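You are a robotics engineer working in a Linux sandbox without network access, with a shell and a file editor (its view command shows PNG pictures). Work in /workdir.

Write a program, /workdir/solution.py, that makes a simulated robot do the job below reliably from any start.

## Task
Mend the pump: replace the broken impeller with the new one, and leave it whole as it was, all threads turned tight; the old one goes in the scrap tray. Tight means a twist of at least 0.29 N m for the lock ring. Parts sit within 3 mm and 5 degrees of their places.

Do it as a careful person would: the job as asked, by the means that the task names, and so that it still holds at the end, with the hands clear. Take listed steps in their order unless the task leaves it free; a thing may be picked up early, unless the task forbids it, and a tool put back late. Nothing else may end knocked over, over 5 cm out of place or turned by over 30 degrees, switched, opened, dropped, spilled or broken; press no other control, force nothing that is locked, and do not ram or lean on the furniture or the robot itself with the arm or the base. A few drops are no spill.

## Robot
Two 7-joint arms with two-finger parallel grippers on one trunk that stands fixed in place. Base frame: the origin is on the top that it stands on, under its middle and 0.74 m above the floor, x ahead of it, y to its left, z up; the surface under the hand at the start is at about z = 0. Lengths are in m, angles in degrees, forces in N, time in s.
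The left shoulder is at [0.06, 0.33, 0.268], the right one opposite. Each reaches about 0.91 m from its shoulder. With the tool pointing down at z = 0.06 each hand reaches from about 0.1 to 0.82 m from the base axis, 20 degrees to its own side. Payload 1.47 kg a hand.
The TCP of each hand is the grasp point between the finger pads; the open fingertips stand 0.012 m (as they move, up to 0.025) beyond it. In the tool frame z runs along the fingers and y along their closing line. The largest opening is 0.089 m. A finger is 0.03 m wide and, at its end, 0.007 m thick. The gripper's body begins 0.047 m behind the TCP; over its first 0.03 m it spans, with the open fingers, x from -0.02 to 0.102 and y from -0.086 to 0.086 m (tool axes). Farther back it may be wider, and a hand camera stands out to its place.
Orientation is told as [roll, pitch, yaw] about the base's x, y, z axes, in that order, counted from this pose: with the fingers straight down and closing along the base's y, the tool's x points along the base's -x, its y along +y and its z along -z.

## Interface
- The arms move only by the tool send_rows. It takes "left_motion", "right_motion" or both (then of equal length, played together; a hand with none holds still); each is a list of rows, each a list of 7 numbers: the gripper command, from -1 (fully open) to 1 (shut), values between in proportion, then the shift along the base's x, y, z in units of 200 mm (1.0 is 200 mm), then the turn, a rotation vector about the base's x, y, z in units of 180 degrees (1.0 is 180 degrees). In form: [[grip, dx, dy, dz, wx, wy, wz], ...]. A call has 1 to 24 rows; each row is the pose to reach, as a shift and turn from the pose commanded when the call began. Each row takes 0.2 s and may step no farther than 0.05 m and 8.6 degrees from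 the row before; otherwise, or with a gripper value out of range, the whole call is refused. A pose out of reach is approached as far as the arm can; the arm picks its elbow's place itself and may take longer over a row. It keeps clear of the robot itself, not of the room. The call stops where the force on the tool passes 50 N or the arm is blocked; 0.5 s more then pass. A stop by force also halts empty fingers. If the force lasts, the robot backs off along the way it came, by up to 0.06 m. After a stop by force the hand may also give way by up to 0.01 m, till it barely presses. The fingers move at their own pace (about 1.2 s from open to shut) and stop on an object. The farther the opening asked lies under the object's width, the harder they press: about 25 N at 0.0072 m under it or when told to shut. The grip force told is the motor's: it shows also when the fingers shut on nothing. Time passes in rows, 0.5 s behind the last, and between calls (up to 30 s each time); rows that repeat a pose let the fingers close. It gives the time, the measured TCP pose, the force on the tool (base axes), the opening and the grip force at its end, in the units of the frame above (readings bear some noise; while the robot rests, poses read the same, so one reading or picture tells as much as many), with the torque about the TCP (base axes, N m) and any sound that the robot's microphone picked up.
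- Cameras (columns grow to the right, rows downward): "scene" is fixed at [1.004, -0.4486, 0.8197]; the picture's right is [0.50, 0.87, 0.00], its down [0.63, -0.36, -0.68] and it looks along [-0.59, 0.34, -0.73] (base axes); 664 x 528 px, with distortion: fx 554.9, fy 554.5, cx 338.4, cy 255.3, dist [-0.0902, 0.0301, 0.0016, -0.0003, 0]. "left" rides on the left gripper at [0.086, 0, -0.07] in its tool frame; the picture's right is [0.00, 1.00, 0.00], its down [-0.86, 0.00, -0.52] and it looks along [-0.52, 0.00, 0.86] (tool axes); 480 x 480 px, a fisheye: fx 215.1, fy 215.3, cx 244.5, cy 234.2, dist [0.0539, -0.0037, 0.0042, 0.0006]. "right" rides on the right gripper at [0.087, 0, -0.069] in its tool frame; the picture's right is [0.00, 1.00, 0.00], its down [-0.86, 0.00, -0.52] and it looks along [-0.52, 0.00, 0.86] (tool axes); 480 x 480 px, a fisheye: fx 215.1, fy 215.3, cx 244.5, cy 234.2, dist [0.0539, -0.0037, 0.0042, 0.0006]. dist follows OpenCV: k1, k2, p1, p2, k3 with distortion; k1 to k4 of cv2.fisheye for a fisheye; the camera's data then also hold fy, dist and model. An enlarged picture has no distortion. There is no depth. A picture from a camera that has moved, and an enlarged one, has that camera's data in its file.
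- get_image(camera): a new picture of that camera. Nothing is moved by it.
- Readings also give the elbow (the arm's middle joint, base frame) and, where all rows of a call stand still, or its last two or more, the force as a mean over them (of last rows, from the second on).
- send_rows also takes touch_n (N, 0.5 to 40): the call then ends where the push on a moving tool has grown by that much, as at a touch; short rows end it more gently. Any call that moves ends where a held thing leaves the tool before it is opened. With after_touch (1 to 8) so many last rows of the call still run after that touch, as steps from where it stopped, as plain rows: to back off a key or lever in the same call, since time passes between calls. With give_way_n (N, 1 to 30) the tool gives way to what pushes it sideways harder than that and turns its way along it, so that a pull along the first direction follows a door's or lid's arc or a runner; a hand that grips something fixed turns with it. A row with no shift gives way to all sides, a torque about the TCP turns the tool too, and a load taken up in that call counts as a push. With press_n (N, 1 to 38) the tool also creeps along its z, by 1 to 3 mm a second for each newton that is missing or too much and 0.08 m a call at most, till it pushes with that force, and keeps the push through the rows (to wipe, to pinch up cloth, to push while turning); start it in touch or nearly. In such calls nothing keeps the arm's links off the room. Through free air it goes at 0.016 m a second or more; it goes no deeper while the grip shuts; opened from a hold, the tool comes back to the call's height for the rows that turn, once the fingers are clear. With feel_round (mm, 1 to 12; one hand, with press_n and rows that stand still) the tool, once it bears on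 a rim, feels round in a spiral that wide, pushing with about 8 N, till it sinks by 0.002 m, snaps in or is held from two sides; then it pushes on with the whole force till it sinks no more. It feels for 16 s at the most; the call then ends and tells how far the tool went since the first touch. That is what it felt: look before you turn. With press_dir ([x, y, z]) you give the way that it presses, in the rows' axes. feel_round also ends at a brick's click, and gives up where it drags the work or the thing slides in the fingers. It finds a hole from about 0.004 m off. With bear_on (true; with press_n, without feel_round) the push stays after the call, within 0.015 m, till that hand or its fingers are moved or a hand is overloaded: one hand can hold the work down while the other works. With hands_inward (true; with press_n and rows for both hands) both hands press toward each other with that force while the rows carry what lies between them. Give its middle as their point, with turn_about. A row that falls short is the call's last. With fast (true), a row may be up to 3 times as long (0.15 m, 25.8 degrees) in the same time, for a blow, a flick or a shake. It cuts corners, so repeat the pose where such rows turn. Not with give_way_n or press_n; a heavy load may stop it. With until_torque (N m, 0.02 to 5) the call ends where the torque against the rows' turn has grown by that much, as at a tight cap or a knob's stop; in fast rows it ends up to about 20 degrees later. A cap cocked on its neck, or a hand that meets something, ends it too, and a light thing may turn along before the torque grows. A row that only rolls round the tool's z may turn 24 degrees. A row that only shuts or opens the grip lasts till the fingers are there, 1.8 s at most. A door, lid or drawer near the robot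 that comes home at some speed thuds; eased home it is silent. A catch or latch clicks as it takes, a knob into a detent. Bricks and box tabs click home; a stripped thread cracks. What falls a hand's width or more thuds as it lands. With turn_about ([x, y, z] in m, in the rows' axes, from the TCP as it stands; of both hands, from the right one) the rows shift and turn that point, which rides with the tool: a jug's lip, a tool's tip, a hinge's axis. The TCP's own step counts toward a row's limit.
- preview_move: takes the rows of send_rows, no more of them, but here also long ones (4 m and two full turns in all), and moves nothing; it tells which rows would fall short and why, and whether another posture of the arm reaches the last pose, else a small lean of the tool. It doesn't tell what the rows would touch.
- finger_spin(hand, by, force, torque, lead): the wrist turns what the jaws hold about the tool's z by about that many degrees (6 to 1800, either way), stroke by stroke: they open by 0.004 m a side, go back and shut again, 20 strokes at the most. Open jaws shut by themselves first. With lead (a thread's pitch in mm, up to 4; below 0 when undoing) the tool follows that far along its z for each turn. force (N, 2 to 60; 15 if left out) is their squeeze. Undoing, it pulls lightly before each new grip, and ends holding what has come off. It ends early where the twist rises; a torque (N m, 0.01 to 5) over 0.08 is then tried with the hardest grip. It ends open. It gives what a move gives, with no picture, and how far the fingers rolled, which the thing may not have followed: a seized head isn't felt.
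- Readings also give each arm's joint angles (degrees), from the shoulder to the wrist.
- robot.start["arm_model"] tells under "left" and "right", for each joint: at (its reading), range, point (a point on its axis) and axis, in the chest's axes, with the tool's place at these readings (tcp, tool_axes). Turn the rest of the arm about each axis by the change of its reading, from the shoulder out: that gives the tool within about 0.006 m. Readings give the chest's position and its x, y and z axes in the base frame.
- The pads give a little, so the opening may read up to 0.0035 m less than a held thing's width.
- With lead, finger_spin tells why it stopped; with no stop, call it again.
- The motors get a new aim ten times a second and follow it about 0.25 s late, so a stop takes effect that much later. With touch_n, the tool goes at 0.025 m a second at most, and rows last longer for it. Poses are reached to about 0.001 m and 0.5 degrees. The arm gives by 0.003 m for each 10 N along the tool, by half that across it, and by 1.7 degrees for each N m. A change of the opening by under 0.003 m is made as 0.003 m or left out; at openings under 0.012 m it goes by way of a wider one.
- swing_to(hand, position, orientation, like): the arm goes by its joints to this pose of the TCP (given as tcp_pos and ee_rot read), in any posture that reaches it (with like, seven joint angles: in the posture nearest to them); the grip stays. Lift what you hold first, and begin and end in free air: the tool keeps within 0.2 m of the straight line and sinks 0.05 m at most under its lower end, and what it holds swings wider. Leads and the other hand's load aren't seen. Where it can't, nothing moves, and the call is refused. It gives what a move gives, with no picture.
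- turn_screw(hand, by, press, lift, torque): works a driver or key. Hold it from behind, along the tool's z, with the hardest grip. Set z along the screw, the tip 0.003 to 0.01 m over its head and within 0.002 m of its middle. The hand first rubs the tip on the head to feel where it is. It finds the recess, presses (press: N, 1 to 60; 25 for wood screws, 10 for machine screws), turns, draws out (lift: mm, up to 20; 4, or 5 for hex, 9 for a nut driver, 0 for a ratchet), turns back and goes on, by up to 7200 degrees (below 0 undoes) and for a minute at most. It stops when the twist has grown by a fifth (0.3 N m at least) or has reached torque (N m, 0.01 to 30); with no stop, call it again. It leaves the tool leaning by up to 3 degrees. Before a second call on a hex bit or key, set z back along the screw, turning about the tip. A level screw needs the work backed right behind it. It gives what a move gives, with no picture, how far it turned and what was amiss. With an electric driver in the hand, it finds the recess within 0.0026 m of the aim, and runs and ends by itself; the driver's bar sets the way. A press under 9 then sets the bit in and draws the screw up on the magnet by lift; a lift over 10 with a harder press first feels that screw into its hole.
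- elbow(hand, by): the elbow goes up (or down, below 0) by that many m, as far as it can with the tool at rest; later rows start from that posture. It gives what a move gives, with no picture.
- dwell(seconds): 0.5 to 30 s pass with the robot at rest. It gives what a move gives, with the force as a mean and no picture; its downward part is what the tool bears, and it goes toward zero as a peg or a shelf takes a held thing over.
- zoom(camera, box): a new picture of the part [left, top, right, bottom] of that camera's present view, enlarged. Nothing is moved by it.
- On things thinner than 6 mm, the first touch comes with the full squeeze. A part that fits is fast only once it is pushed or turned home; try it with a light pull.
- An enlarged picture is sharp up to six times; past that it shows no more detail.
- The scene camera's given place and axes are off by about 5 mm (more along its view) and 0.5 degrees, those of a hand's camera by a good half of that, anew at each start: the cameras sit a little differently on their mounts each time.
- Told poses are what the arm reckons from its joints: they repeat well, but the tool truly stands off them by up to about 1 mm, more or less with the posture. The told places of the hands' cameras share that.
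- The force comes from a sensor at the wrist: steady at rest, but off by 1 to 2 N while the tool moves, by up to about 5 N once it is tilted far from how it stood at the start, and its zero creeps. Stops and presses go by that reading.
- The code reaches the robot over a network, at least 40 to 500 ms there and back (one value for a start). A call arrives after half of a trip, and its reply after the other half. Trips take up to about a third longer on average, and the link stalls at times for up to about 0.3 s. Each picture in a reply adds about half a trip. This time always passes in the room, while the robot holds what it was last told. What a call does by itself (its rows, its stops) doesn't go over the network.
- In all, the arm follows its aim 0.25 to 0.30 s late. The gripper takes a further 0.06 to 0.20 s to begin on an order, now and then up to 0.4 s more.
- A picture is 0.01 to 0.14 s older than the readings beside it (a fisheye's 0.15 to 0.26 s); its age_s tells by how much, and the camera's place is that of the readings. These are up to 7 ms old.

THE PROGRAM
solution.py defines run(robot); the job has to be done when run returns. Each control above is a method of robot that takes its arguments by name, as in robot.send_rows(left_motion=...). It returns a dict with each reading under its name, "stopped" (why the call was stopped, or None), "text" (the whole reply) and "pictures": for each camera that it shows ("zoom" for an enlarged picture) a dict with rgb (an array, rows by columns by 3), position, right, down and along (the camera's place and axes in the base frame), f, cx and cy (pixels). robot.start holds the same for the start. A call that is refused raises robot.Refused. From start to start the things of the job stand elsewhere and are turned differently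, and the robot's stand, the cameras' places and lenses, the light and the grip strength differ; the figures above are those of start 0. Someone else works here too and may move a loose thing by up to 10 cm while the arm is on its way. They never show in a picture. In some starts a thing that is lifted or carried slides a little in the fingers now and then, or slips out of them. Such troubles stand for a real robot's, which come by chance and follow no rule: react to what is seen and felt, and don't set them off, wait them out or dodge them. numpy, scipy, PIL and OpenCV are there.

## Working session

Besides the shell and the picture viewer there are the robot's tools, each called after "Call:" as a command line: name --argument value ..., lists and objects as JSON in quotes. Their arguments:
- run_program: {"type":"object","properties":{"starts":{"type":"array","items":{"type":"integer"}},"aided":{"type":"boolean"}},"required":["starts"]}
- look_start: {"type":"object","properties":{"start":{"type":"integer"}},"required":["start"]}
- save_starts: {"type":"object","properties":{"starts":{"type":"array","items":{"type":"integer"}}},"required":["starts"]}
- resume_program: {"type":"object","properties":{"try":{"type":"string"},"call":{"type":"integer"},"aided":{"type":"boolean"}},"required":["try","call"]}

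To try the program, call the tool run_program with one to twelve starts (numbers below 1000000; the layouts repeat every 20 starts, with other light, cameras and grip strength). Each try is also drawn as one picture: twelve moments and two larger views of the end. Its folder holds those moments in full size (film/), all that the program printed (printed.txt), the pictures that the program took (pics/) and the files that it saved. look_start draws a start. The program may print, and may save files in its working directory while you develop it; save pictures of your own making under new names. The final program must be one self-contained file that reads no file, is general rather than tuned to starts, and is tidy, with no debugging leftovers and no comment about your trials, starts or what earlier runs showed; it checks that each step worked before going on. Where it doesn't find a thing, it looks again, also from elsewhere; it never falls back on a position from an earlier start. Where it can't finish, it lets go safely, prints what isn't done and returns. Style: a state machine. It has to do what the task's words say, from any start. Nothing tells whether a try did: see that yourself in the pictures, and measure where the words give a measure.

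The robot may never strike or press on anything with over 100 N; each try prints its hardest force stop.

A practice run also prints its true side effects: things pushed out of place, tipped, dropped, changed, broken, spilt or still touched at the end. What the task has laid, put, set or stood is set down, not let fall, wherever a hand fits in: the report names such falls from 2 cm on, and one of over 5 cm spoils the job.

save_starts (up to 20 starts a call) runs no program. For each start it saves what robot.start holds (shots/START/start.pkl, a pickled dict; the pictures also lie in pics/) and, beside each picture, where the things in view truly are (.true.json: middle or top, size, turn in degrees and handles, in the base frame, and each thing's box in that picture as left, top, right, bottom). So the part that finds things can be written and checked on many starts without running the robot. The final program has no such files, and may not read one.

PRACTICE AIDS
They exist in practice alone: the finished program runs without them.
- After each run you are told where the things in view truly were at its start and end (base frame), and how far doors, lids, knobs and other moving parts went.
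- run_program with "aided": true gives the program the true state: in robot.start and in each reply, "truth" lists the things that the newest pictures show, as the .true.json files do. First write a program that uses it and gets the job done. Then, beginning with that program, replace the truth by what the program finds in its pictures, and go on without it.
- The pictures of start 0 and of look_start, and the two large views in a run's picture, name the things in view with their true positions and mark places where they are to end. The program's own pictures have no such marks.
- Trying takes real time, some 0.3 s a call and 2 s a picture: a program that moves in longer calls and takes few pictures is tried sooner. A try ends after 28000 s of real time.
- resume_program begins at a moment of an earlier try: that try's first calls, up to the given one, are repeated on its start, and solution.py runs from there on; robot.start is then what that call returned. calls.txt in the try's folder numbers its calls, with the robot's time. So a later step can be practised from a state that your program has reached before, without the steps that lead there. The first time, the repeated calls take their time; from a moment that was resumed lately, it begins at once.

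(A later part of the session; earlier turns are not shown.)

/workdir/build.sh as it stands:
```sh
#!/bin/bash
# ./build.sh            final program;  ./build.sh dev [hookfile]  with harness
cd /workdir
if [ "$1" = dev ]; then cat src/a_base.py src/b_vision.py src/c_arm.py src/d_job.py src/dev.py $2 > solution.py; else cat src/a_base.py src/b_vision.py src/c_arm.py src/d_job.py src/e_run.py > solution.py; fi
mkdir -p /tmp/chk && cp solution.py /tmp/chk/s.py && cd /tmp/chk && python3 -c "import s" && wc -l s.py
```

```bash
cd /workdir; python3 brief.py 049_start117 049_start57 049_start66 049_start97 | cut -c1-170; grep -h "EXC" runs/049_*/log.txt | sort | uniq -c; awk '/LOCATE \[3\]/{f=1} f' runs/049_start117/log.txt | grep "right n\|BACK_OFF\|GRASP\|LIFT" | cut -c1-150 | head -40; echo; awk '/LOCATE \[3\]/{f=1} f' runs/049_start97/log.txt | grep "right n\|BACK_OFF\|GRASP\|LIFT" | cut -c1-150 | head -40
```

```text
== 049_start117
 survey measure_pump UNWIND take_stock
   86 [6] #10 lock sc0.98 [224, 49, 88] t1/0 e2: l(0,0,0,0,0) set_down
  256 [5] #14 cover sc0.90 [224, 47, 110] t0/0 e3: l(0,0,0,0,0) set_down
  316 [4] #18 broken sc0.86 [224, 49, 73] t0/0 e3: l(0,30,0,0,0) scrap
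  378 [3] #22 new sc0.76 [77, -178, 34] t0/0 e3: r(0,30,0,0,0) REACH set_down
  454 [3] #27 new sc0.95 [411, -50, 35] t0/0 e1: l(0,0,0,0,0) insert UNWIND
  558 [2] #33 cover sc0.86 [310, -80, 25] t0/0 e3: r(0,0,0,0,0) set_down
  634 [2] #38 cover sc0.87 [300, -89, 24] t0/0 e2: l(0,30,0,0,0) insert feel
  736 [1] #44 lock sc0.93 [359, 50, 7] t0/0 e4: r(0,0,0,0,0) set_down
  811 [1] #49 lock sc0.96 [359, 51, 8] t0/0 e3: l(0,30,0,0,0)
  862 [1] #53 lock sc0.96 [356, -2, 7] t1/0 e4: l(0,0,0,0,0) insert tighten check finish
== 049_start57
 survey measure_pump UNWIND take_stock
   75 [6] #10 lock sc0.97 [224, 48, 88] t1/0 e2: l(0,0,0,0,0) set_down
  235 [5] #14 cover sc0.88 [224, 47, 110] t0/0 e3: l(0,0,0,0,0) set_down
  291 [4] #18 broken sc0.93 [224, 49, 73] t0/0 e2: l(0,30,0,0,0) scrap
  352 [3] #22 new sc0.74 [78, -179, 33] t0/0 e3: r(0,0,22,0,0) set_down
  423 [3] #27 new sc0.88 [410, -49, 35] t0/0 e4: l(0,0,0,0,0) insert UNWIND
  520 [2] #33 cover sc0.89 [309, -80, 25] t0/0 e3: r(0,0,0,0,0) set_down
  590 [2] #38 cover sc0.86 [310, -79, 25] t0/0 e4: l(0,30,0,0,0) insert
  677 [1] #44 lock sc0.94 [360, 47, 6] t0/0 e4: r(0,0,0,0,0) set_down
  750 [1] #49 lock sc0.98 [360, 51, 9] t0/0 e3: l(0,30,0,0,0) insert tighten check finish
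== 049_start66
 survey measure_pump UNWIND take_stock
   69 [6] #10 lock sc0.99 [548, -74, 87] t1/0 e3: r(0,0,0,0,0) set_down
  211 [5] #14 cover sc0.84 [549, -74, 110] t1/0 e3: r(0,0,0,0,0) set_down
  261 [4] #18 broken sc0.86 [555, -71, 115] t14/0 e40: r(0,-90,0,0,0) scrap
  322 [3] #22 new sc0.90 [660, -284, 34] t1/0 e2: lNone r(0,0,0,0,0) insert
  400 [2] #28 cover sc0.86 [480, 50, 25] t0/0 e2: l(0,30,0,0,0) set_down
  464 [2] #33 cover sc0.85 [481, 50, 24] t0/0 e2: r(0,0,0,0,0) insert
  542 [1] #39 lock sc0.89 [547, -210, 4] t2/0 e7: l(0,30,-22,0,0) set_down
  614 [1] #44 lock sc0.90 [479, 50, 7] t3/0 e3: r(0,-30,0,0,0) insert feel tighten check finish
== 049_start97
 survey measure_pump UNWIND take_stock
   72 [6] #10 lock sc0.98 [225, 50, 88] t1/0 e2: l(0,0,0,0,0) set_down
  220 [5] #14 cover sc0.89 [225, 48, 110] t0/0 e3: l(0,0,0,0,0) set_down HIGH
  276 [4] #18 broken sc0.86 [225, 50, 73] t0/0 e2: l(0,60,0,0,0) scrap
  334 [3] #22 new sc0.72 [78, -177, 34] t1/0 e2: r(0,30,0,0,0) set_down
  408 [3] #27 new sc0.89 [311, -81, 35] t0/0 e3: l(0,0,0,0,0) insert
  490 [2] #33 cover sc0.88 [319, 160, 25] t0/0 e3: r(0,0,0,0,0) set_down
  556 [2] #38 cover sc0.86 [311, -79, 24] t0/0 e3: l(0,30,0,0,0) insert
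  640 [1] #44 lock sc0.93 [360, 40, 6] t1/0 e4: r(0,0,0,0,0) set_down
  712 [1] #49 lock sc0.97 [359, 40, 8] t0/0 e4: l(0,30,0,0,0)
  757 [1] #53 lock sc0.92 [413, -5, 6] t1/0 e5: l(0,-30,0,0,0) insert feel tighten check finish
 377.7 GRASP [3] left tcp [224.4  48.3 329.1] tw 0 gap 0.0307 j [140, -58, -47, 124, -39, 101, 42] ey 0.45
    fit#23 new impeller right n1 sc 0.76 mid [  78.1 -174.    40.9] tilt 0.3 ERR [-0.9  2.   5.9] ttilt 0 (0.1s)
    fit#24 new impeller right n1 sc 0.77 mid [  80.  -177.9   34.6] tilt 0.6 ERR [ 1.  -1.9 -0.4] ttilt 0 (0.1s)
 424.6 LIFT [3] right tcp [  80.3 -175.9   77.4] tw 30 gap 0.0121 j [131, -116, -72, 181, -71, 116, 19] ey -0.50
    fit#25 new impeller right n1 sc 0.93 mid [  80.1 -177.7  146.8] tilt 1.0 ERR [ 1.1 -1.7 -0.2] ttilt 1 (0.1s)
    fit#26 new impeller right n1 sc 0.98 mid [411.  -50.3  64.8] tilt 0.5 ERR [-2.  -1.3 -0.2] ttilt 0 (0.1s)
    fit#27 new impeller right n1 sc 0.95 mid [410.7 -49.7  34.8] tilt 0.2 ERR [-1.3 -0.7 -0.2] ttilt 0 (0.1s)
 454.4 GRASP [3] right tcp [411.7 -48.2 190.1] tw -0 gap 0.0307 j [145, -77, -71, 118, -69, 100, 48] ey -0.45
 501.2 LIFT [3] left tcp [411.1 -49.8  74.6] tw -0 gap 0.0121 j [162, -66, -97, 112, -70, 75, 42] ey 0.37
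 558.4 GRASP [2] left tcp [310.1 -79.8 330.1] tw 0 gap 0.0307 j [51, 0, 7, 100, 0, 80, 0] ey 0.28
    fit#34 cover right n1 sc 0.93 mid [310.1 -78.9  23.8] tilt 0.3 ERR [-0.9 -0.9  0.8] ttilt 0 (0.2s)
    fit#35 cover right n1 sc 0.91 mid [309.7 -79.4  22.8] tilt 0.3 ERR [-1.3 -1.4 -0.2] ttilt 0 (0.1s)
 606.0 LIFT [2] right tcp [309.9 -78.9  46. ] tw -0 gap 0.0248 j [133, -77, -88, 146, -81, 80, 53] ey -0.50
    fit#36 cover right n1 sc 0.93 mid [310.2 -79.2 167.1] tilt 0.4 ERR [-0.8 -1.2  0.1] ttilt 0 (0.2s)
    fit#37 cover right n1 sc 0.97 mid [299.4 -89.7  53.8] tilt 0.3 ERR [-1.6 -1.7  0.8] ttilt 0 (0.1s)
    fit#38 cover right n1 sc 0.87 mid [299.8 -89.   24.4] tilt 0.3 ERR [-1.2 -1.   1.4] ttilt 0 (0.2s)
 633.9 GRASP [2] right tcp [299.2 -90.1 189.6] tw -0 gap 0.0428 j [130, -73, -63, 140, -58, 94, 50] ey -0.51
 681.6 LIFT [2] left tcp [300.9 -89.5  47.3] tw 30 gap 0.0248 j [44, 20, 16, 125, -9, 36, 37] ey 0.22
 736.2 GRASP [1] left tcp [360.   48.7 330. ] tw 0 gap 0.0428 j [33, -14, 9, 114, 2, 79, -2] ey 0.33
    fit#45 lock ring right n1 sc 0.99 mid [358.8  47.7   8.5] tilt 0.3 ERR [-2.2 -2.3 -1.5] ttilt 0 (0.2s)
    fit#46 lock ring right n1 sc 0.97 mid [359.6  48.5  10.2] tilt 0.4 ERR [-1.4 -1.5  0.2] ttilt 0 (0.2s)
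 781.4 LIFT [1] right tcp [359.7  49.   24.7] tw 0 gap 0.058 j [163, -68, -101, 119, -75, 70, 46] ey -0.36
    fit#47 lock ring right n1 sc 0.96 mid [359.5  47.8 175.8] tilt 0.3 ERR [-0.5 -1.2 -0.2] ttilt 0 (0.2s)
    fit#48 lock ring right n1 sc 0.96 mid [360.5  49.7  40.3] tilt 0.3 ERR [-0.5 -2.3  0.3] ttilt 0 (0.2s)
    fit#49 lock ring right n1 sc 0.96 mid [359.3  50.7   8.3] tilt 0.5 ERR [-1.7 -1.3 -1.7] ttilt 0 (0.2s)
 810.7 GRASP [1] right tcp [359.2  50.5 190.2] tw -0 gap 0.076 j [158, -59, -82, 113, -58, 85, 40] ey -0.37
 841.2 BACK_OFF [1] left tcp [359.8  50.9  48. ] tw 30 gap 0.0756 j [23, 9, 19, 141, -5, 31, 34] ey 0.28
 862.0 GRASP [1] left tcp [360.   51.3 330. ] tw 110 gap 0.0756 j [13, -15, 26, 114, 7, 79, 104] ey 0.31
 900.5 LIFT [1] left tcp [356.7  -0.5  24.9] tw 0 gap 0.058 j [28, 18, 19, 134, -11, 29, 8] ey 0.25

 333.8 GRASP [3] left tcp [224.9  48.6 330.2] tw 0 gap 0.0307 j [79, -31, -15, 128, -8, 83, 8] ey 0.44
    fit#23 new impeller right n1 sc 0.76 mid [  81.6 -175.9   32.6] tilt 0.2 ERR [ 2.6  0.1 -2.4] ttilt 0 (0.1s)
    fit#24 new impeller right n1 sc 0.72 mid [  81.5 -175.1   34.6] tilt 0.5 ERR [ 2.5  0.9 -0.4] ttilt 0 (0.1s)
 381.4 LIFT [3] right tcp [  80.9 -174.5   76. ] tw 30 gap 0.012 j [130, -116, -73, 181, -72, 115, 19] ey -0.51
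    fit#25 new impeller right n1 sc 0.85 mid [  83.1 -177.   147.6] tilt 0.5 ERR [ 2.1  1.  -0.4] ttilt 1 (0.1s)
    fit#26 new impeller right n1 sc 0.93 mid [311.  -81.7  63.3] tilt 0.2 ERR [ 2.  -1.7 -0.7] ttilt 0 (0.1s)
    fit#27 new impeller right n1 sc 0.89 mid [311.1 -80.7  34.6] tilt 0.1 ERR [ 2.1 -1.7 -0.4] ttilt 0 (0.1s)
 407.8 GRASP [3] right tcp [309.4 -78.8 189.8] tw -0 gap 0.0307 j [135, -76, -64, 137, -62, 97, 52] ey -0.49
 450.3 LIFT [3] left tcp [308.2 -81.1  75.2] tw 0 gap 0.012 j [78, 16, -19, 125, 9, 40, -6] ey 0.21
 490.0 GRASP [2] left tcp [320.  160.4 329.6] tw -0 gap 0.0307 j [62, -36, -20, 130, -12, 84, 12] ey 0.45
    fit#34 cover right n1 sc 0.92 mid [322.3 161.   22.8] tilt 0.1 ERR [ 3.3 -1.  -0.2] ttilt 0 (0.1s)
    fit#35 cover right n1 sc 0.94 mid [322.2 161.   22.9] tilt 0.1 ERR [ 3.2 -1.  -0.1] ttilt 0 (0.2s)
 528.9 LIFT [2] right tcp [322.4 161.1  46.1] tw -0 gap 0.0244 j [78, 32, -18, 107, 14, 43, -9] ey -0.14
    fit#36 cover right n1 sc 0.95 mid [325.  159.4 167.5] tilt 0.3 ERR [ 3.  -0.6  0.5] ttilt 0 (0.1s)
    fit#37 cover right n1 sc 0.93 mid [310.3 -79.7  53.7] tilt 0.1 ERR [ 3.3 -0.7  0.7] ttilt 0 (0.1s)
    fit#38 cover right n1 sc 0.86 mid [310.7 -78.9  24.2] tilt 0.1 ERR [ 2.7 -0.9  1.2] ttilt 0 (0.4s)
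 556.5 GRASP [2] right tcp [308.2 -78.1 189.9] tw -0 gap 0.0432 j [72, -22, -25, 144, -11, 57, 10] ey -0.40
 600.9 LIFT [2] left tcp [308.5 -80.4  47.3] tw 30 gap 0.0247 j [64, 19, -5, 126, 3, 35, 28] ey 0.20
 640.5 GRASP [1] left tcp [359.5  40.3 330. ] tw -0 gap 0.0429 j [58, -13, -12, 113, -3, 79, 2] ey 0.35
    fit#45 lock ring right n1 sc 0.96 mid [362.7  38.4   8.4] tilt 0.2 ERR [ 2.7 -1.6 -1.6] ttilt 0 (0.2s)
    fit#46 lock ring right n1 sc 0.97 mid [363.2  38.8  10.2] tilt 0.1 ERR [ 3.2 -1.2  0.2] ttilt 0 (0.2s)
 684.9 LIFT [1] right tcp [363.8  40.2  24.4] tw -0 gap 0.058 j [68, 22, -17, 126, 13, 32, -9] ey -0.19
    fit#47 lock ring right n1 sc 0.92 mid [365.4  37.3 176.1] tilt 0.2 ERR [ 3.4 -1.7  0.1] ttilt 0 (0.2s)
    fit#48 lock ring right n1 sc 0.94 mid [359.8  40.5  40.5] tilt 0.3 ERR [ 2.8 -1.5  0.5] ttilt 0 (0.2s)
    fit#49 lock ring right n1 sc 0.97 mid [359.4  40.5   7.9] tilt 0.2 ERR [ 2.4 -1.5 -2.1] ttilt 0 (0.2s)
 712.0 GRASP [1] right tcp [358.8  42.5 189.5] tw -0 gap 0.0759 j [70, 4, -19, 119, 2, 57, -1] ey -0.27
 740.0 BACK_OFF [1] left tcp [359.   40.6  47.4] tw 30 gap 0.0759 j [44, 9, 0, 140, 0, 31, 30] ey 0.26
 757.2 GRASP [1] left tcp [359.9  40.8 329.7] tw 110 gap 0.0759 j [40, -12, 4, 113, 1, 79, 109] ey 0.33
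 789.7 LIFT [1] left tcp [412.5  -3.   23.9] tw -30 gap 0.0577 j [45, 22, -2, 125, 1, 32, -31] ey 0.22
```

```bash
cd /workdir && awk '/LOCATE \[4\]/{f=1} f' runs/049_start66/log.txt | grep -v preview | cut -c1-190 | head -24; grep -h "broken impeller" runs/04[3-9]*/log.txt | grep fit | awk '{for(i=1;i<=NF;i++) if($i=="sc") print $(i+1)}' | sort | uniq -c | head -40
```

```text
 255.9 LOCATE [4] right tcp [480.   50.2 189.5] tw 0 gap 0.0432 j [24, 22, 21, 97, -8, 63, 6] ey -0.25
    fit#18 broken impeller right n1 sc 0.79 mid [547.9 -74.7  72.9] tilt 0.5 ERR [-2.1  0.3 -2.1] ttilt 0 (0.1s)
    fit#18 broken impeller right n51 sc 0.79 mid [547.9 -74.7  72.9] tilt 0.5 ERR [-2.1  0.3 -2.1] ttilt 0 (0.3s)
    fit#18 broken impeller right n555 sc 0.86 mid [555.  -71.3 114.7] tilt 13.8 ERR [ 5.   3.7 39.7] ttilt 0 (5.1s)
 261.0 GRASP [4] right tcp [549.8 -74.2 330. ] tw 0 gap 0.0432 j [15, 16, 15, 81, -4, 84, 2] ey -0.28
    easiest 2 (0.3, np.float64(11.13)) first 11.65 max 16.2
    easiest 0 (0.0, np.float64(10.73)) first 10.73 max 17.5
    easiest 6 (np.float64(4.3), np.float64(0.83)) first 2.19 max 3.4
    choose_grip right (0, -90, 0, 0, 0)
 289.9 LIFT [4] right tcp [547.6 -75.1 118.5] tw -90 gap 0.0119 j [23, 22, 6, 107, -2, 51, 91] ey -0.26
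 294.5 INSPECT [4] right tcp [547.9 -75.2 190.7] tw -90 gap 0.0119 j [22, 17, 6, 101, -2, 62, 91] ey -0.27 held [ 0.1 -0.2 80.1] ang 0.2
    fit#19 broken impeller right n1 sc 0.88 mid [548.4 -74.2 146. ] tilt 0.7 ERR [-0.6  1.8 -1. ] ttilt 1 (0.1s)
    measure_grip True [-0.  -1.3 78.7] 0.7
 295.3 SCRAP [4] right tcp [547.9 -75.3 190.2] tw -90 gap 0.0119 j [22, 17, 6, 101, -2, 62, 91] ey -0.27 held [-0.  -1.3 78.7] ang 0.7
    easiest 2 (0.3, np.float64(9.56)) first 10.27 max 14.1
    fit#20 broken impeller right n1 sc 0.84 mid [287.2 -70.   80.6] tilt 0.9 ERR [-0.8 -0.  -0.4] ttilt 1 (0.1s)
    measure_grip True [ 0.3 -1.3 78.9] 0.4
      ! 309.7 [0.2883, -0.0702, 0.0825] [-0.3, 0.3, 0.6] [-0.04, -0.03, 0.0] ["stopped in row 7 (right hand): the force on the tool changed by as much as was asked; the commanded pose now li
 309.7 LET_GO [4] right tcp [288.3 -70.2  82.5] tw -30 gap 0.0119 j [32, -8, 16, 152, 4, 36, 26] ey -0.31 held [ 0.3 -1.3 78.9] ang 0.4
 314.2 LOCATE [4] right tcp [287.6 -70.5 190.2] tw -30 gap 0.0309 j [33, -22, 15, 144, 7, 58, 24] ey -0.35
    fit#21 broken impeller right n1 sc 0.92 mid [286.6 -70.3  38.6] tilt 0.4 ERR [-1.4 -0.3 -0.4] ttilt 0 (0.1s)
 315.0 LOCATE [3] right tcp [287.6 -70.4 190. ] tw -30 gap 0.0309 j [33, -22, 15, 144, 7, 58, 24] ey -0.35
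    fit#22 new impeller right n1 sc 0.90 mid [ 659.8 -283.6   33.9] tilt 0.7 ERR [-1.2  1.4 -1.1] ttilt 0 (0.1s)
 321.8 GRASP [3] right tcp [ 657.8 -286.7  329.5] tw 0 gap 0.0309 j [9, 27, -7, 64, 3, 89, -2] ey -0.31
      6 0.00
      1 0.14
      1 0.22
      2 0.24
      1 0.29
      1 0.31
      1 0.32
      1 0.34
      3 0.39
      1 0.58
      1 0.61
      1 0.75
      2 0.77
      5 0.79
      7 0.80
      5 0.81
      3 0.82
      1 0.83
      7 0.84
      7 0.85
      9 0.86
      5 0.87
      9 0.88
      9 0.89
     10 0.90
     15 0.91
     11 0.92
     12 0.93
     10 0.94
     12 0.95
      5 0.96
      5 0.97
      2 0.98
      2 0.99
      1 1.00
```

```bash
cd /workdir && rm -rf /tmp/src_049 && cp -r src /tmp/src_049 && ./build.sh dev /tmp/hook_both.py
```

```text
1721 s.py
```

Call:
run_program --starts '[117,57,66,73,74,75,76,78]' --aided true

```text
start 117: the program ran to its end; ended at 1525 s after 875 calls; force stops 0; side effects: none; picture: runs/050_start117/film.png
truly, at the start (base frame, m): new impeller middle [0.079, -0.176, 0.035], turned -106.0 degrees; pump cover middle [0.225, 0.05, 0.108], turned -90.0 degrees; lock ring middle [0.225, 0.05, 0.089], turned -90.0 degrees; pump scrap top [0.225, 0.32, 0.004], turned -90.0 degrees; leaflet middle [0.594, 0.104, 0.133], turned -95.0 degrees; impeller holder middle [0.19, -0.14, 0.009], turned -90.0 degrees; scrap tray middle [0.225, 0.32, 0.015], turned -90.0 degrees
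truly, at the end (base frame, m): pump cover middle [0.225, 0.05, 0.108], turned 96.0 degrees; lock ring middle [0.225, 0.05, 0.089], turned -45.0 degrees; broken impeller middle [0.222, 0.319, 0.039], turned 46.0 degrees; pump scrap top [0.225, 0.32, 0.004], turned -90.0 degrees; impeller holder middle [0.19, -0.14, 0.009], turned -90.0 degrees; scrap tray middle [0.225, 0.32, 0.015], turned -90.0 degrees; leaflet middle [0.594, 0.104, 0.133], turned -95.0 degrees
The broken impeller slipped out of the fingers.
The new impeller slipped out of the fingers.
The cover slipped out of the fingers.
The pump is mended; its lock ring was turned tight with 0.45 N m.
{'grasp': 15, 'set_down': 8, 'insert': 3, 'screw_on': 4, 'recover': 3, 'back_off': 4} MB 213 cpu 98

start 57: the program ran to its end; ended at 1096 s after 679 calls; force stops 0; side effects: none; picture: runs/050_start57/film.png
truly, at the start (base frame, m): new impeller middle [0.079, -0.176, 0.035], turned -106.0 degrees; pump cover middle [0.225, 0.05, 0.108], turned -90.0 degrees; lock ring middle [0.225, 0.05, 0.089], turned -90.0 degrees; pump scrap top [0.225, 0.32, 0.004], turned -90.0 degrees; leaflet middle [0.594, 0.104, 0.133], turned -95.0 degrees; scrap tray middle [0.225, 0.32, 0.015], turned -90.0 degrees; impeller holder middle [0.19, -0.14, 0.009], turned -90.0 degrees
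truly, at the end (base frame, m): pump cover middle [0.225, 0.051, 0.108], turned -113.0 degrees; lock ring middle [0.225, 0.05, 0.089], turned -136.0 degrees; broken impeller middle [0.224, 0.298, 0.02], turned 98.0 degrees; pump scrap top [0.225, 0.32, 0.004], turned -90.0 degrees; impeller holder middle [0.19, -0.14, 0.009], turned -90.0 degrees; scrap tray middle [0.225, 0.32, 0.015], turned -90.0 degrees; leaflet middle [0.594, 0.104, 0.133], turned -95.0 degrees
The broken impeller slipped out of the fingers.
The new impeller slipped out of the fingers.
The pump is mended; its lock ring was turned tight with 0.45 N m.
{'grasp': 11, 'set_down': 6, 'insert': 3, 'screw_on': 4, 'recover': 2, 'back_off': 2} MB 207 cpu 31

start 66: the program ran to its end; ended at 1002 s after 706 calls; force stops 0; side effects: none; picture: runs/050_start66/film.png
truly, at the start (base frame, m): new impeller middle [0.661, -0.285, 0.035], turned 0.0 degrees; pump cover middle [0.55, -0.075, 0.108], turned 0.0 degrees; lock ring middle [0.55, -0.075, 0.089], turned 0.0 degrees; pump scrap top [0.28, -0.075, 0.004], turned 0.0 degrees; scrap tray middle [0.28, -0.075, 0.015], turned 0.0 degrees; leaflet middle [0.652, 0.295, 0.133], turned 20.0 degrees
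truly, at the end (base frame, m): pump cover middle [0.55, -0.075, 0.108], turned -22.0 degrees; lock ring middle [0.55, -0.075, 0.089], turned -58.0 degrees; broken impeller middle [0.28, -0.075, 0.039], turned 46.0 degrees; pump scrap top [0.28, -0.075, 0.004], turned 0.0 degrees; impeller holder middle [0.74, -0.11, 0.009], turned 0.0 degrees; scrap tray middle [0.28, -0.075, 0.015], turned 0.0 degrees
The lock ring slipped out of the fingers.
The cover slipped out of the fingers.
The broken impeller slipped out of the fingers.
The pump is mended; its lock ring was turned tight with 0.45 N m.
{'grasp': 11, 'set_down': 6, 'insert': 3, 'screw_on': 4, 'recover': 3, 'back_off': 3} MB 216 cpu 53

start 73: the program ran to its end; ended at 1469 s after 877 calls; force stops 0; side effects: none; picture: runs/050_start73/film.png
truly, at the start (base frame, m): new impeller middle [0.315, 0.131, 0.035], turned 42.0 degrees; pump cover middle [0.225, 0.05, 0.108], turned -90.0 degrees; lock ring middle [0.225, 0.05, 0.089], turned -90.0 degrees; broken impeller middle [0.225, 0.05, 0.075], turned -90.0 degrees; pump scrap top [0.225, 0.32, 0.004], turned -90.0 degrees; leaflet middle [0.591, 0.115, 0.133], turned -84.0 degrees; scrap tray middle [0.225, 0.32, 0.015], turned -90.0 degrees
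truly, at the end (base frame, m): pump cover middle [0.225, 0.05, 0.108], turned -82.0 degrees; lock ring middle [0.225, 0.05, 0.089], turned -4.0 degrees; broken impeller middle [0.225, 0.312, 0.039], turned -41.0 degrees; pump scrap top [0.225, 0.32, 0.004], turned -90.0 degrees; impeller holder middle [0.19, -0.14, 0.009], turned -90.0 degrees; scrap tray middle [0.225, 0.32, 0.015], turned -90.0 degrees; leaflet middle [0.591, 0.115, 0.133], turned -84.0 degrees
The broken impeller slipped out of the fingers.
The new impeller slipped out of the fingers.
The new impeller slipped out of the fingers.
The cover slipped out of the fingers.
The pump is mended; its lock ring was turned tight with 0.45 N m.
{'grasp': 15, 'set_down': 9, 'insert': 3, 'screw_on': 5, 'recover': 4, 'back_off': 4} MB 218 cpu 43

start 74: the program ran to its end; ended at 1157 s after 686 calls; force stops 0; side effects: none; picture: runs/050_start74/film.png
truly, at the start (base frame, m): new impeller middle [0.134, 0.055, 0.035], turned 168.0 degrees; pump cover middle [0.225, 0.0, 0.108], turned -90.0 degrees; lock ring middle [0.225, 0.0, 0.089], turned -90.0 degrees; broken impeller middle [0.225, 0.0, 0.075], turned -90.0 degrees; pump scrap top [0.225, 0.27, 0.004], turned -90.0 degrees; scrap tray middle [0.225, 0.27, 0.015], turned -90.0 degrees; leaflet middle [0.567, 0.065, 0.133], turned -102.0 degrees; impeller holder middle [0.19, -0.19, 0.009], turned -90.0 degrees
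truly, at the end (base frame, m): pump cover middle [0.224, 0.0, 0.108], turned -57.0 degrees; lock ring middle [0.225, 0.0, 0.089], turned 41.0 degrees; broken impeller middle [0.233, 0.267, 0.039], turned -96.0 degrees; pump scrap top [0.225, 0.27, 0.004], turned -90.0 degrees; impeller holder middle [0.19, -0.19, 0.009], turned -90.0 degrees; leaflet middle [0.567, 0.065, 0.133], turned -102.0 degrees; scrap tray middle [0.225, 0.27, 0.015], turned -90.0 degrees
The lock ring slipped out of the fingers.
The broken impeller slipped out of the fingers.
The lock ring slipped out of the fingers.
The pump is mended; its lock ring was turned tight with 0.45 N m.
{'grasp': 11, 'set_down': 6, 'insert': 3, 'screw_on': 4, 'recover': 3, 'back_off': 3} MB 213 cpu 40

start 75: the program ran to its end; ended at 2064 s after 1197 calls; force stops 0; side effects: none; picture: runs/050_start75/film.png
truly, at the start (base frame, m): new impeller middle [0.092, 0.018, 0.035], turned -5.0 degrees; pump cover middle [0.225, 0.0, 0.108], turned -90.0 degrees; lock ring middle [0.225, 0.0, 0.089], turned -90.0 degrees; broken impeller middle [0.225, 0.0, 0.075], turned -90.0 degrees; pump scrap top [0.225, 0.27, 0.004], turned -90.0 degrees; leaflet middle [0.586, 0.037, 0.133], turned -94.0 degrees; scrap tray middle [0.225, 0.27, 0.015], turned -90.0 degrees; impeller holder middle [0.19, -0.19, 0.009], turned -90.0 degrees
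truly, at the end (base frame, m): pump cover middle [0.226, 0.0, 0.108], turned -121.0 degrees; lock ring middle [0.225, 0.0, 0.089], turned -26.0 degrees; broken impeller middle [0.225, 0.276, 0.02], turned -41.0 degrees; pump scrap top [0.223, 0.275, 0.004], turned -88.0 degrees; impeller holder middle [0.19, -0.19, 0.009], turned -90.0 degrees; scrap tray middle [0.223, 0.275, 0.015], turned -88.0 degrees; leaflet middle [0.586, 0.037, 0.133], turned -94.0 degrees
The cover slipped out of the fingers.
The broken impeller slipped out of the fingers.
The new impeller slipped out of the fingers.
The cover slipped out of the fingers.
The pump is mended; its lock ring was turned tight with 0.45 N m.
{'grasp': 34, 'set_down': 9, 'insert': 3, 'screw_on': 4, 'recover': 4, 'back_off': 24} MB 217 cpu 63

start 76: the program ran to its end; ended at 1265 s after 1074 calls; force stops 0; side effects: none; picture: runs/050_start76/film.png
truly, at the start (base frame, m): new impeller middle [0.427, 0.241, 0.035], turned -45.0 degrees; pump cover middle [0.45, 0.075, 0.108], turned -180.0 degrees; lock ring middle [0.45, 0.075, 0.089], turned -180.0 degrees; pump scrap top [0.72, 0.075, 0.004], turned -180.0 degrees; impeller holder middle [0.371, 0.21, 0.009], turned -147.0 degrees; leaflet middle [0.478, -0.282, 0.133], turned -163.0 degrees
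truly, at the end (base frame, m): pump cover middle [0.449, 0.074, 0.108], turned -149.0 degrees; lock ring middle [0.45, 0.075, 0.089], turned -97.0 degrees; broken impeller middle [0.717, 0.073, 0.039], turned -167.0 degrees; pump scrap top [0.721, 0.075, 0.004], turned -180.0 degrees; impeller holder middle [0.371, 0.21, 0.009], turned -147.0 degrees; scrap tray middle [0.721, 0.075, 0.015], turned -180.0 degrees; leaflet middle [0.478, -0.282, 0.133], turned -163.0 degrees
The cover slipped out of the fingers.
The new impeller slipped out of the fingers.
The cover slipped out of the fingers.
The pump is mended; its lock ring was turned tight with 0.45 N m.
{'grasp': 20, 'set_down': 7, 'insert': 3, 'screw_on': 4, 'recover': 3, 'back_off': 12} MB 214 cpu 68

start 78: the program ran to its end; ended at 1014 s after 620 calls; force stops 1, the hardest at 50 N; side effects: pump worn was dropped, not set down; picture: runs/050_start78/film.png
truly, at the start (base frame, m): new impeller middle [0.151, -0.056, 0.035], turned -148.0 degrees; pump cover middle [0.275, 0.1, 0.108], turned -90.0 degrees; lock ring middle [0.275, 0.1, 0.089], turned -90.0 degrees; pump scrap top [0.275, 0.37, 0.004], turned -90.0 degrees; scrap tray middle [0.275, 0.37, 0.015], turned -90.0 degrees; leaflet middle [0.577, 0.07, 0.133], turned -102.0 degrees; impeller holder middle [0.24, -0.09, 0.009], turned -90.0 degrees
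truly, at the end (base frame, m): new impeller middle [0.151, -0.056, 0.035], turned -148.0 degrees; pump cover middle [0.332, 0.231, 0.018], turned 41.0 degrees; lock ring middle [0.477, 0.389, 0.01], turned -53.0 degrees; broken impeller middle [0.341, 0.137, 0.016], turned 176.0 degrees; pump scrap top [0.275, 0.373, 0.004], turned -90.0 degrees; leaflet middle [0.577, 0.07, 0.133], turned -102.0 degrees; impeller holder middle [0.24, -0.09, 0.009], turned -90.0 degrees; scrap tray middle [0.275, 0.373, 0.015], turned -90.0 degrees
The lock ring slipped out of the fingers.
The cover slipped out of the fingers.
The broken impeller slipped out of the fingers.
Stopped: too many tries to locate. Not done: the broken impeller in the scrap tray; the new impeller in its place on the pump; the cover in its place on the pump; the lock ring in its place on the pump; the lock ring turned tight.
{'grasp': 26, 'set_down': 2, 'recover': 3, 'back_off': 26} MB 216 cpu 58
```

```bash
cd /workdir; python3 brief.py 050_start78 050_start75 050_start76 | cut -c1-150
```

```text
== 050_start78
 survey measure_pump UNWIND take_stock
   80 [6] #10 lock sc0.96 [274, 100, 88] t1/0 e2: l(0,0,0,0,0) set_down DROP
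  234 [5] #15 cover sc0.90 [274, 100, 110] t0/0 e2: l(0,0,0,0,0) set_down DROP
  299 [4] #21 broken sc0.97 [274, 100, 74] t0/0 e2: l(0,-60,0,0,0) scrap DROP
  359 [4] #25 broken sc0.82 [341, 136, 14] t77/77 e3: r(1,0,0,-25,-0.004) BLOCKEDgrasp:966
  403 [4] #27 broken sc0.96 [340, 137, 14] t76/78 e2: r(1,180,-22,0,0) BLOCKEDgrasp:966
  445 [4] #29 broken sc0.92 [340, 135, 17] t78/78 e3: REACH r(1,0,22,0,-0.004) BLOCKEDgrasp:966
  496 [4] #31 broken sc0.94 [340, 138, 15] t78/78 e2: REACH l(1,180,-22,-25,0) BLOCKEDgrasp:969
  528 [4] #32 broken sc0.73 [340, 138, 15] t78/78 e2: l(1,0,22,-25,-0.004) BLOCKEDgrasp:966
  564 [4] #34 broken sc0.87 [339, 137, 14] t78/78 e3: l(1,180,0,-25,0) BLOCKEDgrasp:969
  584 [4] #35 broken sc0.79 [339, 138, 14] t78/78 e2: l(1,180,-22,0,-0.004) BLOCKEDgrasp:966
  615 [4] #37 broken sc0.91 [339, 138, 14] t78/78 e3: l(1,0,0,-25,0) BLOCKEDgrasp:966
  647 [4] #39 broken sc0.93 [339, 137, 14] t78/78 e3: l(1,0,22,-25,0) BLOCKEDgrasp:969
  662 [4] #40 broken sc0.86 [339, 137, 14] t78/78 e3: l(1,0,0,0,-0.004) BLOCKEDgrasp:969
  678 [4] #41 broken sc0.88 [339, 137, 13] t78/78 e3: l(1,180,-22,-25,-0.004) BLOCKEDgrasp:966
  712 [4] #43 broken sc0.90 [339, 138, 13] t78/78 e3: l(1,0,22,0,0) BLOCKEDgrasp:966
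  745 [4] #45 broken sc0.90 [339, 137, 14] t78/78 e3: l(1,180,-22,-25,0.009) BLOCKEDgrasp:969
  778 [4] #47 broken sc0.81 [340, 137, 13] t78/78 e3: l(1,180,0,-25,0.009) BLOCKEDgrasp:969
  799 [4] #48 broken sc0.80 [340, 138, 15] t78/78 e2: l(1,180,-22,0,-0.004) BLOCKEDgrasp:966
  830 [4] #50 broken sc0.93 [339, 138, 14] t78/78 e3: l(1,0,-50,-25,0.009) BLOCKEDgrasp:969
  858 [4] #51 broken sc0.92 [339, 137, 13] t78/78 e4: l(1,0,0,0,0) BLOCKEDgrasp:969
  874 [4] #52 broken sc0.93 [339, 137, 14] t78/78 e3: l(1,0,22,0,-0.004) BLOCKEDgrasp:966
  901 [4] #54 broken sc0.90 [339, 137, 14] t78/78 e3: l(1,0,22,-25,0.009) BLOCKEDgrasp:969
  916 [4] #55 broken sc0.85 [339, 137, 14] t78/78 e2: l(1,180,0,25,0) HIT BLOCKEDgrasp:969
  937 [4] #56 broken sc0.85 [340, 138, 14] t78/78 e3: l(1,180,-22,25,-0.004) BLOCKEDgrasp:969
  951 [4] #57 broken sc0.85 [340, 138, 13] t79/78 e3: l(1,0,-50,-25,0) BLOCKEDgrasp:969
  971 [4] #58 broken sc0.82 [340, 136, 17] t78/78 e1: UNWIND l(1,180,0,0,-0.004) BLOCKEDgrasp:966
== 050_start75
 survey measure_pump UNWIND take_stock
   81 [6] #10 lock sc0.99 [225, 2, 88] t1/0 e2: l(0,0,0,0,0) set_down
  255 [5] #14 cover sc0.88 [225, 2, 110] t0/0 e3: l(0,0,0,0,0) set_down DROP
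  321 [4] #19 broken sc0.88 [225, 2, 73] t0/0 e3: l(0,60,0,0,0) scrap DROP
  381 [4] #23 broken sc0.95 [227, 134, 14] t77/77 e2: r(1,180,-22,25,0) scrap REACH
  494 [3] #29 new sc0.84 [92, 20, 35] t0/0 e2: UNWIND r(0,-30,22,0,0) set_down DROP
  567 [3] #33 new sc0.83 [91, -16, 16] t77/77 e2: r(1,180,-22,-25,0) set_down
  679 [3] #38 new sc0.87 [268, -106, 15] t78/78 e2: l(1,0,-50,0,0) BLOCKEDgrasp:966
  724 [3] #40 new sc0.85 [270, -106, 14] t78/78 e2: UNWIND l(1,0,-50,0,-0.004) BLOCKEDgrasp:966
  767 [3] #42 new sc0.88 [270, -106, 15] t78/78 e2: l(1,0,0,0,0) set_down
  839 [3] #47 new sc0.90 [402, 132, 15] t76/78 e3: l(1,0,-50,0,0) set_down
  905 [3] #52 new sc0.81 [381, 180, 34] t0/0 e2: l(0,0,0,0,0) insert
  989 [2] #58 cover sc0.85 [295, 13, 26] t0/0 e3: r(0,-60,0,0,0) BLOCKEDgrasp:969
 1019 [2] #59 cover sc0.85 [296, 13, 27] t0/0 e5: r(0,-30,0,0,0)
 1080 [2] #62 cover sc0.88 [293, 13, 24] t1/0 e2: r(0,120,-22,0,0) BLOCKEDgrasp:969
 1114 [2] #63 cover sc0.85 [293, 11, 23] t0/0 e1: r(0,-60,22,0,0) BLOCKEDgrasp:969
 1149 [2] #64 cover sc0.95 [293, 13, 24] t1/0 e2: l(0,60,0,0,0) BLOCKEDgrasp:969
 1183 [2] #65 cover sc0.86 [294, 12, 24] t0/0 e2: l(0,90,0,0,0)
 1225 [2] #68 cover sc0.85 [294, 11, 24] t0/0 e2: l(0,30,-22,0,0) BLOCKEDgrasp:969
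 1241 [2] #69 cover sc0.92 [294, 12, 25] t0/0 e2: l(0,60,22,0,0) BLOCKEDgrasp:969
 1257 [2] #70 cover sc0.94 [295, 11, 24] t0/0 e2: l(0,-120,-38,0,0) BLOCKEDgrasp:969
 1278 [2] #71 cover sc0.91 [295, 11, 25] t0/0 e2: l(0,30,0,0,0) BLOCKEDgrasp:969
 1297 [2] #72 cover sc0.86 [295, 11, 25] t0/0 e2: l(0,-120,-22,0,0) BLOCKEDgrasp:969
 1315 [2] #73 cover sc0.83 [294, 11, 25] t0/0 e2: l(0,60,-22,0,0) BLOCKEDgrasp:969
 1334 [2] #74 cover sc0.96 [294, 12, 24] t0/0 e2: UNWIND l(0,90,22,0,0)
 1381 [2] #77 cover sc0.94 [295, 12, 24] t0/0 e2: l(0,-90,-38,0,0) BLOCKEDgrasp:966
 1413 [2] #79 cover sc0.90 [295, 12, 25] t0/0 e3: l(0,60,0,0,0) BLOCKEDgrasp:969
 1433 [2] #80 cover sc0.87 [295, 13, 24] t0/0 e2: l(0,90,-22,0,0)
 1477 [2] #83 cover sc0.94 [296, 11, 24] t0/0 e2: l(0,30,22,0,0) BLOCKEDgrasp:969
 1493 [2] #84 cover sc0.92 [297, 11, 24] t0/0 e2: l(0,-90,-22,0,0) set_down DROP
 1567 [2] #90 cover sc0.94 [278, 173, 20] t105/105 e3: l(1,0,-50,25,0) BLOCKEDgrasp:966
 1616 [2] #93 cover sc0.95 [277, 172, 18] t106/105 e0: l(1,0,-50,25,-0.004) set_down
 1691 [2] #98 cover sc0.91 [305, 118, 23] t0/0 e1: l(0,0,0,0,0) insert
 1762 [1] #104 lock sc0.92 [359, 13, 5] t2/0 e5: r(0,0,0,0,0) set_down
 1842 [1] #109 lock sc0.97 [360, 11, 9] t0/0 e2: l(0,30,0,0,0) insert tighten check finish
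== 050_start76
 survey measure_pump UNWIND take_stock
   68 [6] #10 lock sc0.98 [450, 74, 88] t1/0 e2: l(0,0,0,0,0) set_down
  208 [5] #14 cover sc0.89 [451, 72, 111] t0/0 e4: l(0,0,0,0,0) set_down DROP
  258 [4] #19 broken sc0.95 [450, 74, 74] t0/0 e1: l(0,30,-22,0,0) scrap
  315 [3] #23 new sc0.90 [428, 239, 35] t0/0 e2: r(0,0,-22,0,0) set_down DROP
  395 [3] #29 new sc0.93 [412, 156, 14] t77/77 e3: r(1,0,0,0,-0.004) set_down
  465 [3] #34 new sc0.72 [311, 20, 15] t76/78 e4: l(1,0,-50,0,0) set_down
  539 [3] #39 new sc0.79 [342, -32, 36] t0/0 e3: UNWIND l(0,0,0,0,0) insert
  612 [2] #45 cover sc0.95 [605, 117, 18] t105/105 e1: r(1,0,0,-25,0) set_down DROP
  693 [2] #51 cover sc0.93 [594, -35, 17] t106/106 e2: r(1,0,-50,-25,0) set_down REACH REACH REACH REACH
  779 [2] #57 cover sc0.92 [336, -18, 24] t0/0 e2: REACH REACH REACH REACH REACH REACH B['grasp:948','choose_grip:1698','g:1655','choose_grip:1357','t
  799 [2] #58 cover sc0.87 [338, -19, 25] t0/0 e4: REACH REACH REACH REACH REACH REACH B['grasp:948','choose_grip:1698','g:1655','choose_grip:1357','t
  810 [2] #59 cover sc0.87 [338, -20, 24] t0/0 e5: REACH REACH REACH REACH REACH REACH B['grasp:948','choose_grip:1698','g:1655','choose_grip:1357','t
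  820 [2] #60 cover sc0.89 [338, -21, 24] t0/0 e5: REACH REACH REACH REACH REACH B['grasp:948','choose_grip:1698','g:1655','choose_grip:1357','take_ov
  841 [2] #61 cover sc0.88 [333, -18, 24] t0/0 e2: REACH REACH REACH REACH l(0,-30,-22,0,0) REACH REACH REACH
  883 [2] #65 cover sc0.98 [328, 58, 24] t0/0 e2: REACH REACH REACH l(0,0,0,0,0) insert REACH REACH REACH
  956 [1] #71 lock sc0.92 [471, -61, 5] t1/0 e5: REACH REACH REACH REACH B['grasp:948','choose_grip:1694','g:1655','choose_grip:1357','take_over:1236'
  984 [1] #72 lock sc0.93 [471, -61, 4] t1/0 e6: REACH REACH REACH REACH B['grasp:948','choose_grip:1694','g:1655','choose_grip:1357','take_over:1236'
 1011 [1] #73 lock sc0.92 [472, -64, 4] t0/0 e6: REACH REACH REACH REACH B['grasp:948','choose_grip:1694','g:1655','choose_grip:1357','take_over:1236'
 1038 [1] #74 lock sc0.88 [470, -63, 5] t0/0 e6: REACH REACH REACH REACH B['grasp:948','choose_grip:1694','g:1655','choose_grip:1357','take_over:1236'
 1064 [1] #75 lock sc0.98 [471, -65, 7] t0/0 e5: REACH REACH REACH UNWIND l(0,0,0,0,0) insert feel REACH REACH REACH REACH REACH REACH REACH REACH REA
```

View /workdir/runs/050_start78/film.png

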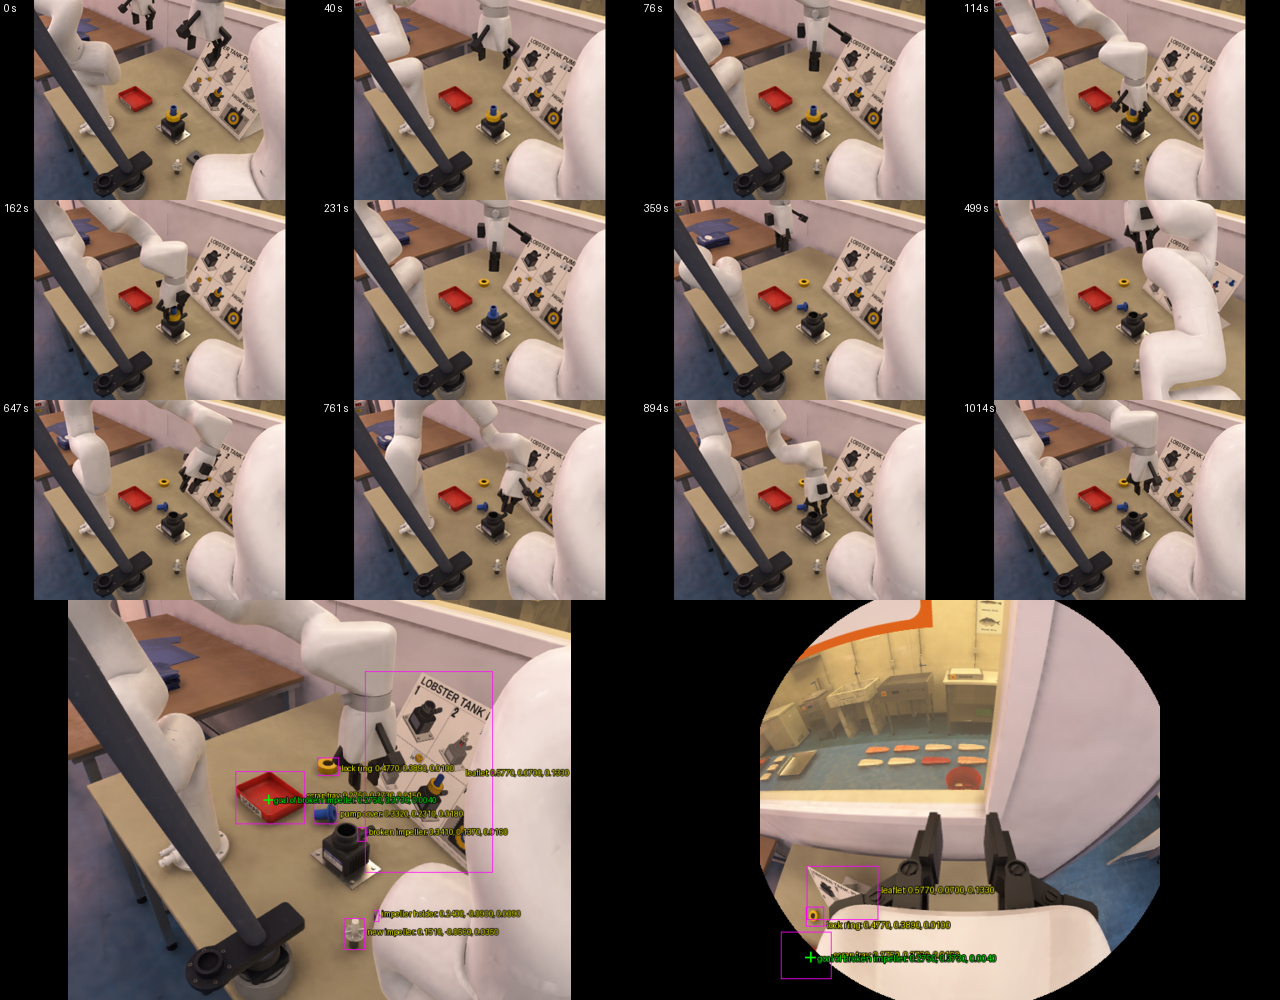

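```bash
cd /workdir; cat dv.py | head -30; python3 dv.py 050_start78 25 27 31 34 37 40 43 51 && cp view/a.png view/b.png && python3 dv.py 050_start75 58 59 64 65 68 71 79 84
```

```text
"""python3 dv.py run i j k : draw the logged fits"""
import sys; sys.path.insert(0,'/workdir')
from off import *
def loadj(run):
    D=pickle.load(open(f'/workdir/runs/{run}/data.pkl','rb'))
    for d in D:
        c=Cam(); c.error=d['error']; c.table=d['table']
        p=dict(d['pic']); p['rgb']=cv2.imdecode(p['rgb'],1)[...,::-1]
        d['view']=View(c,p,d['hand'] and (Frame(*d['hand'][0]),d['hand'][1]))
        d['part']=CLOSED if d['closed'] else PARTS[d['name']]
        d['solids']=[({p.name:p for p in (RING,COVER,OLD,NEW,HOUSING,CLOSED)}[n],Pose(*q)) for n,q in d['others']]
    return D
if __name__=='__main__':
    ims=[]; run=None
    for a in sys.argv[1:]:
        if 'start' in a: D=loadj(a); continue
        d=D[int(a)]; pose,sc=max(d['fits'],key=lambda f:f[1])
        im=draw(d['view'],[(d['part'],pose and Pose(*pose))],d['solids']); im=cv2.resize(im,(400,400),interpolation=cv2.INTER_AREA)
        cv2.putText(im,f"{a} {d['name']} {sc:.2f}",(5,18),0,.55,(0,0,255),2); ims.append(im)
    n=min(4,len(ims))
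    while len(ims)%n: ims.append(ims[0]*0)
    cv2.imwrite('/workdir/view/a.png',np.vstack([np.hstack(ims[k:k+n]) for k in range(0,len(ims),n)]))
```

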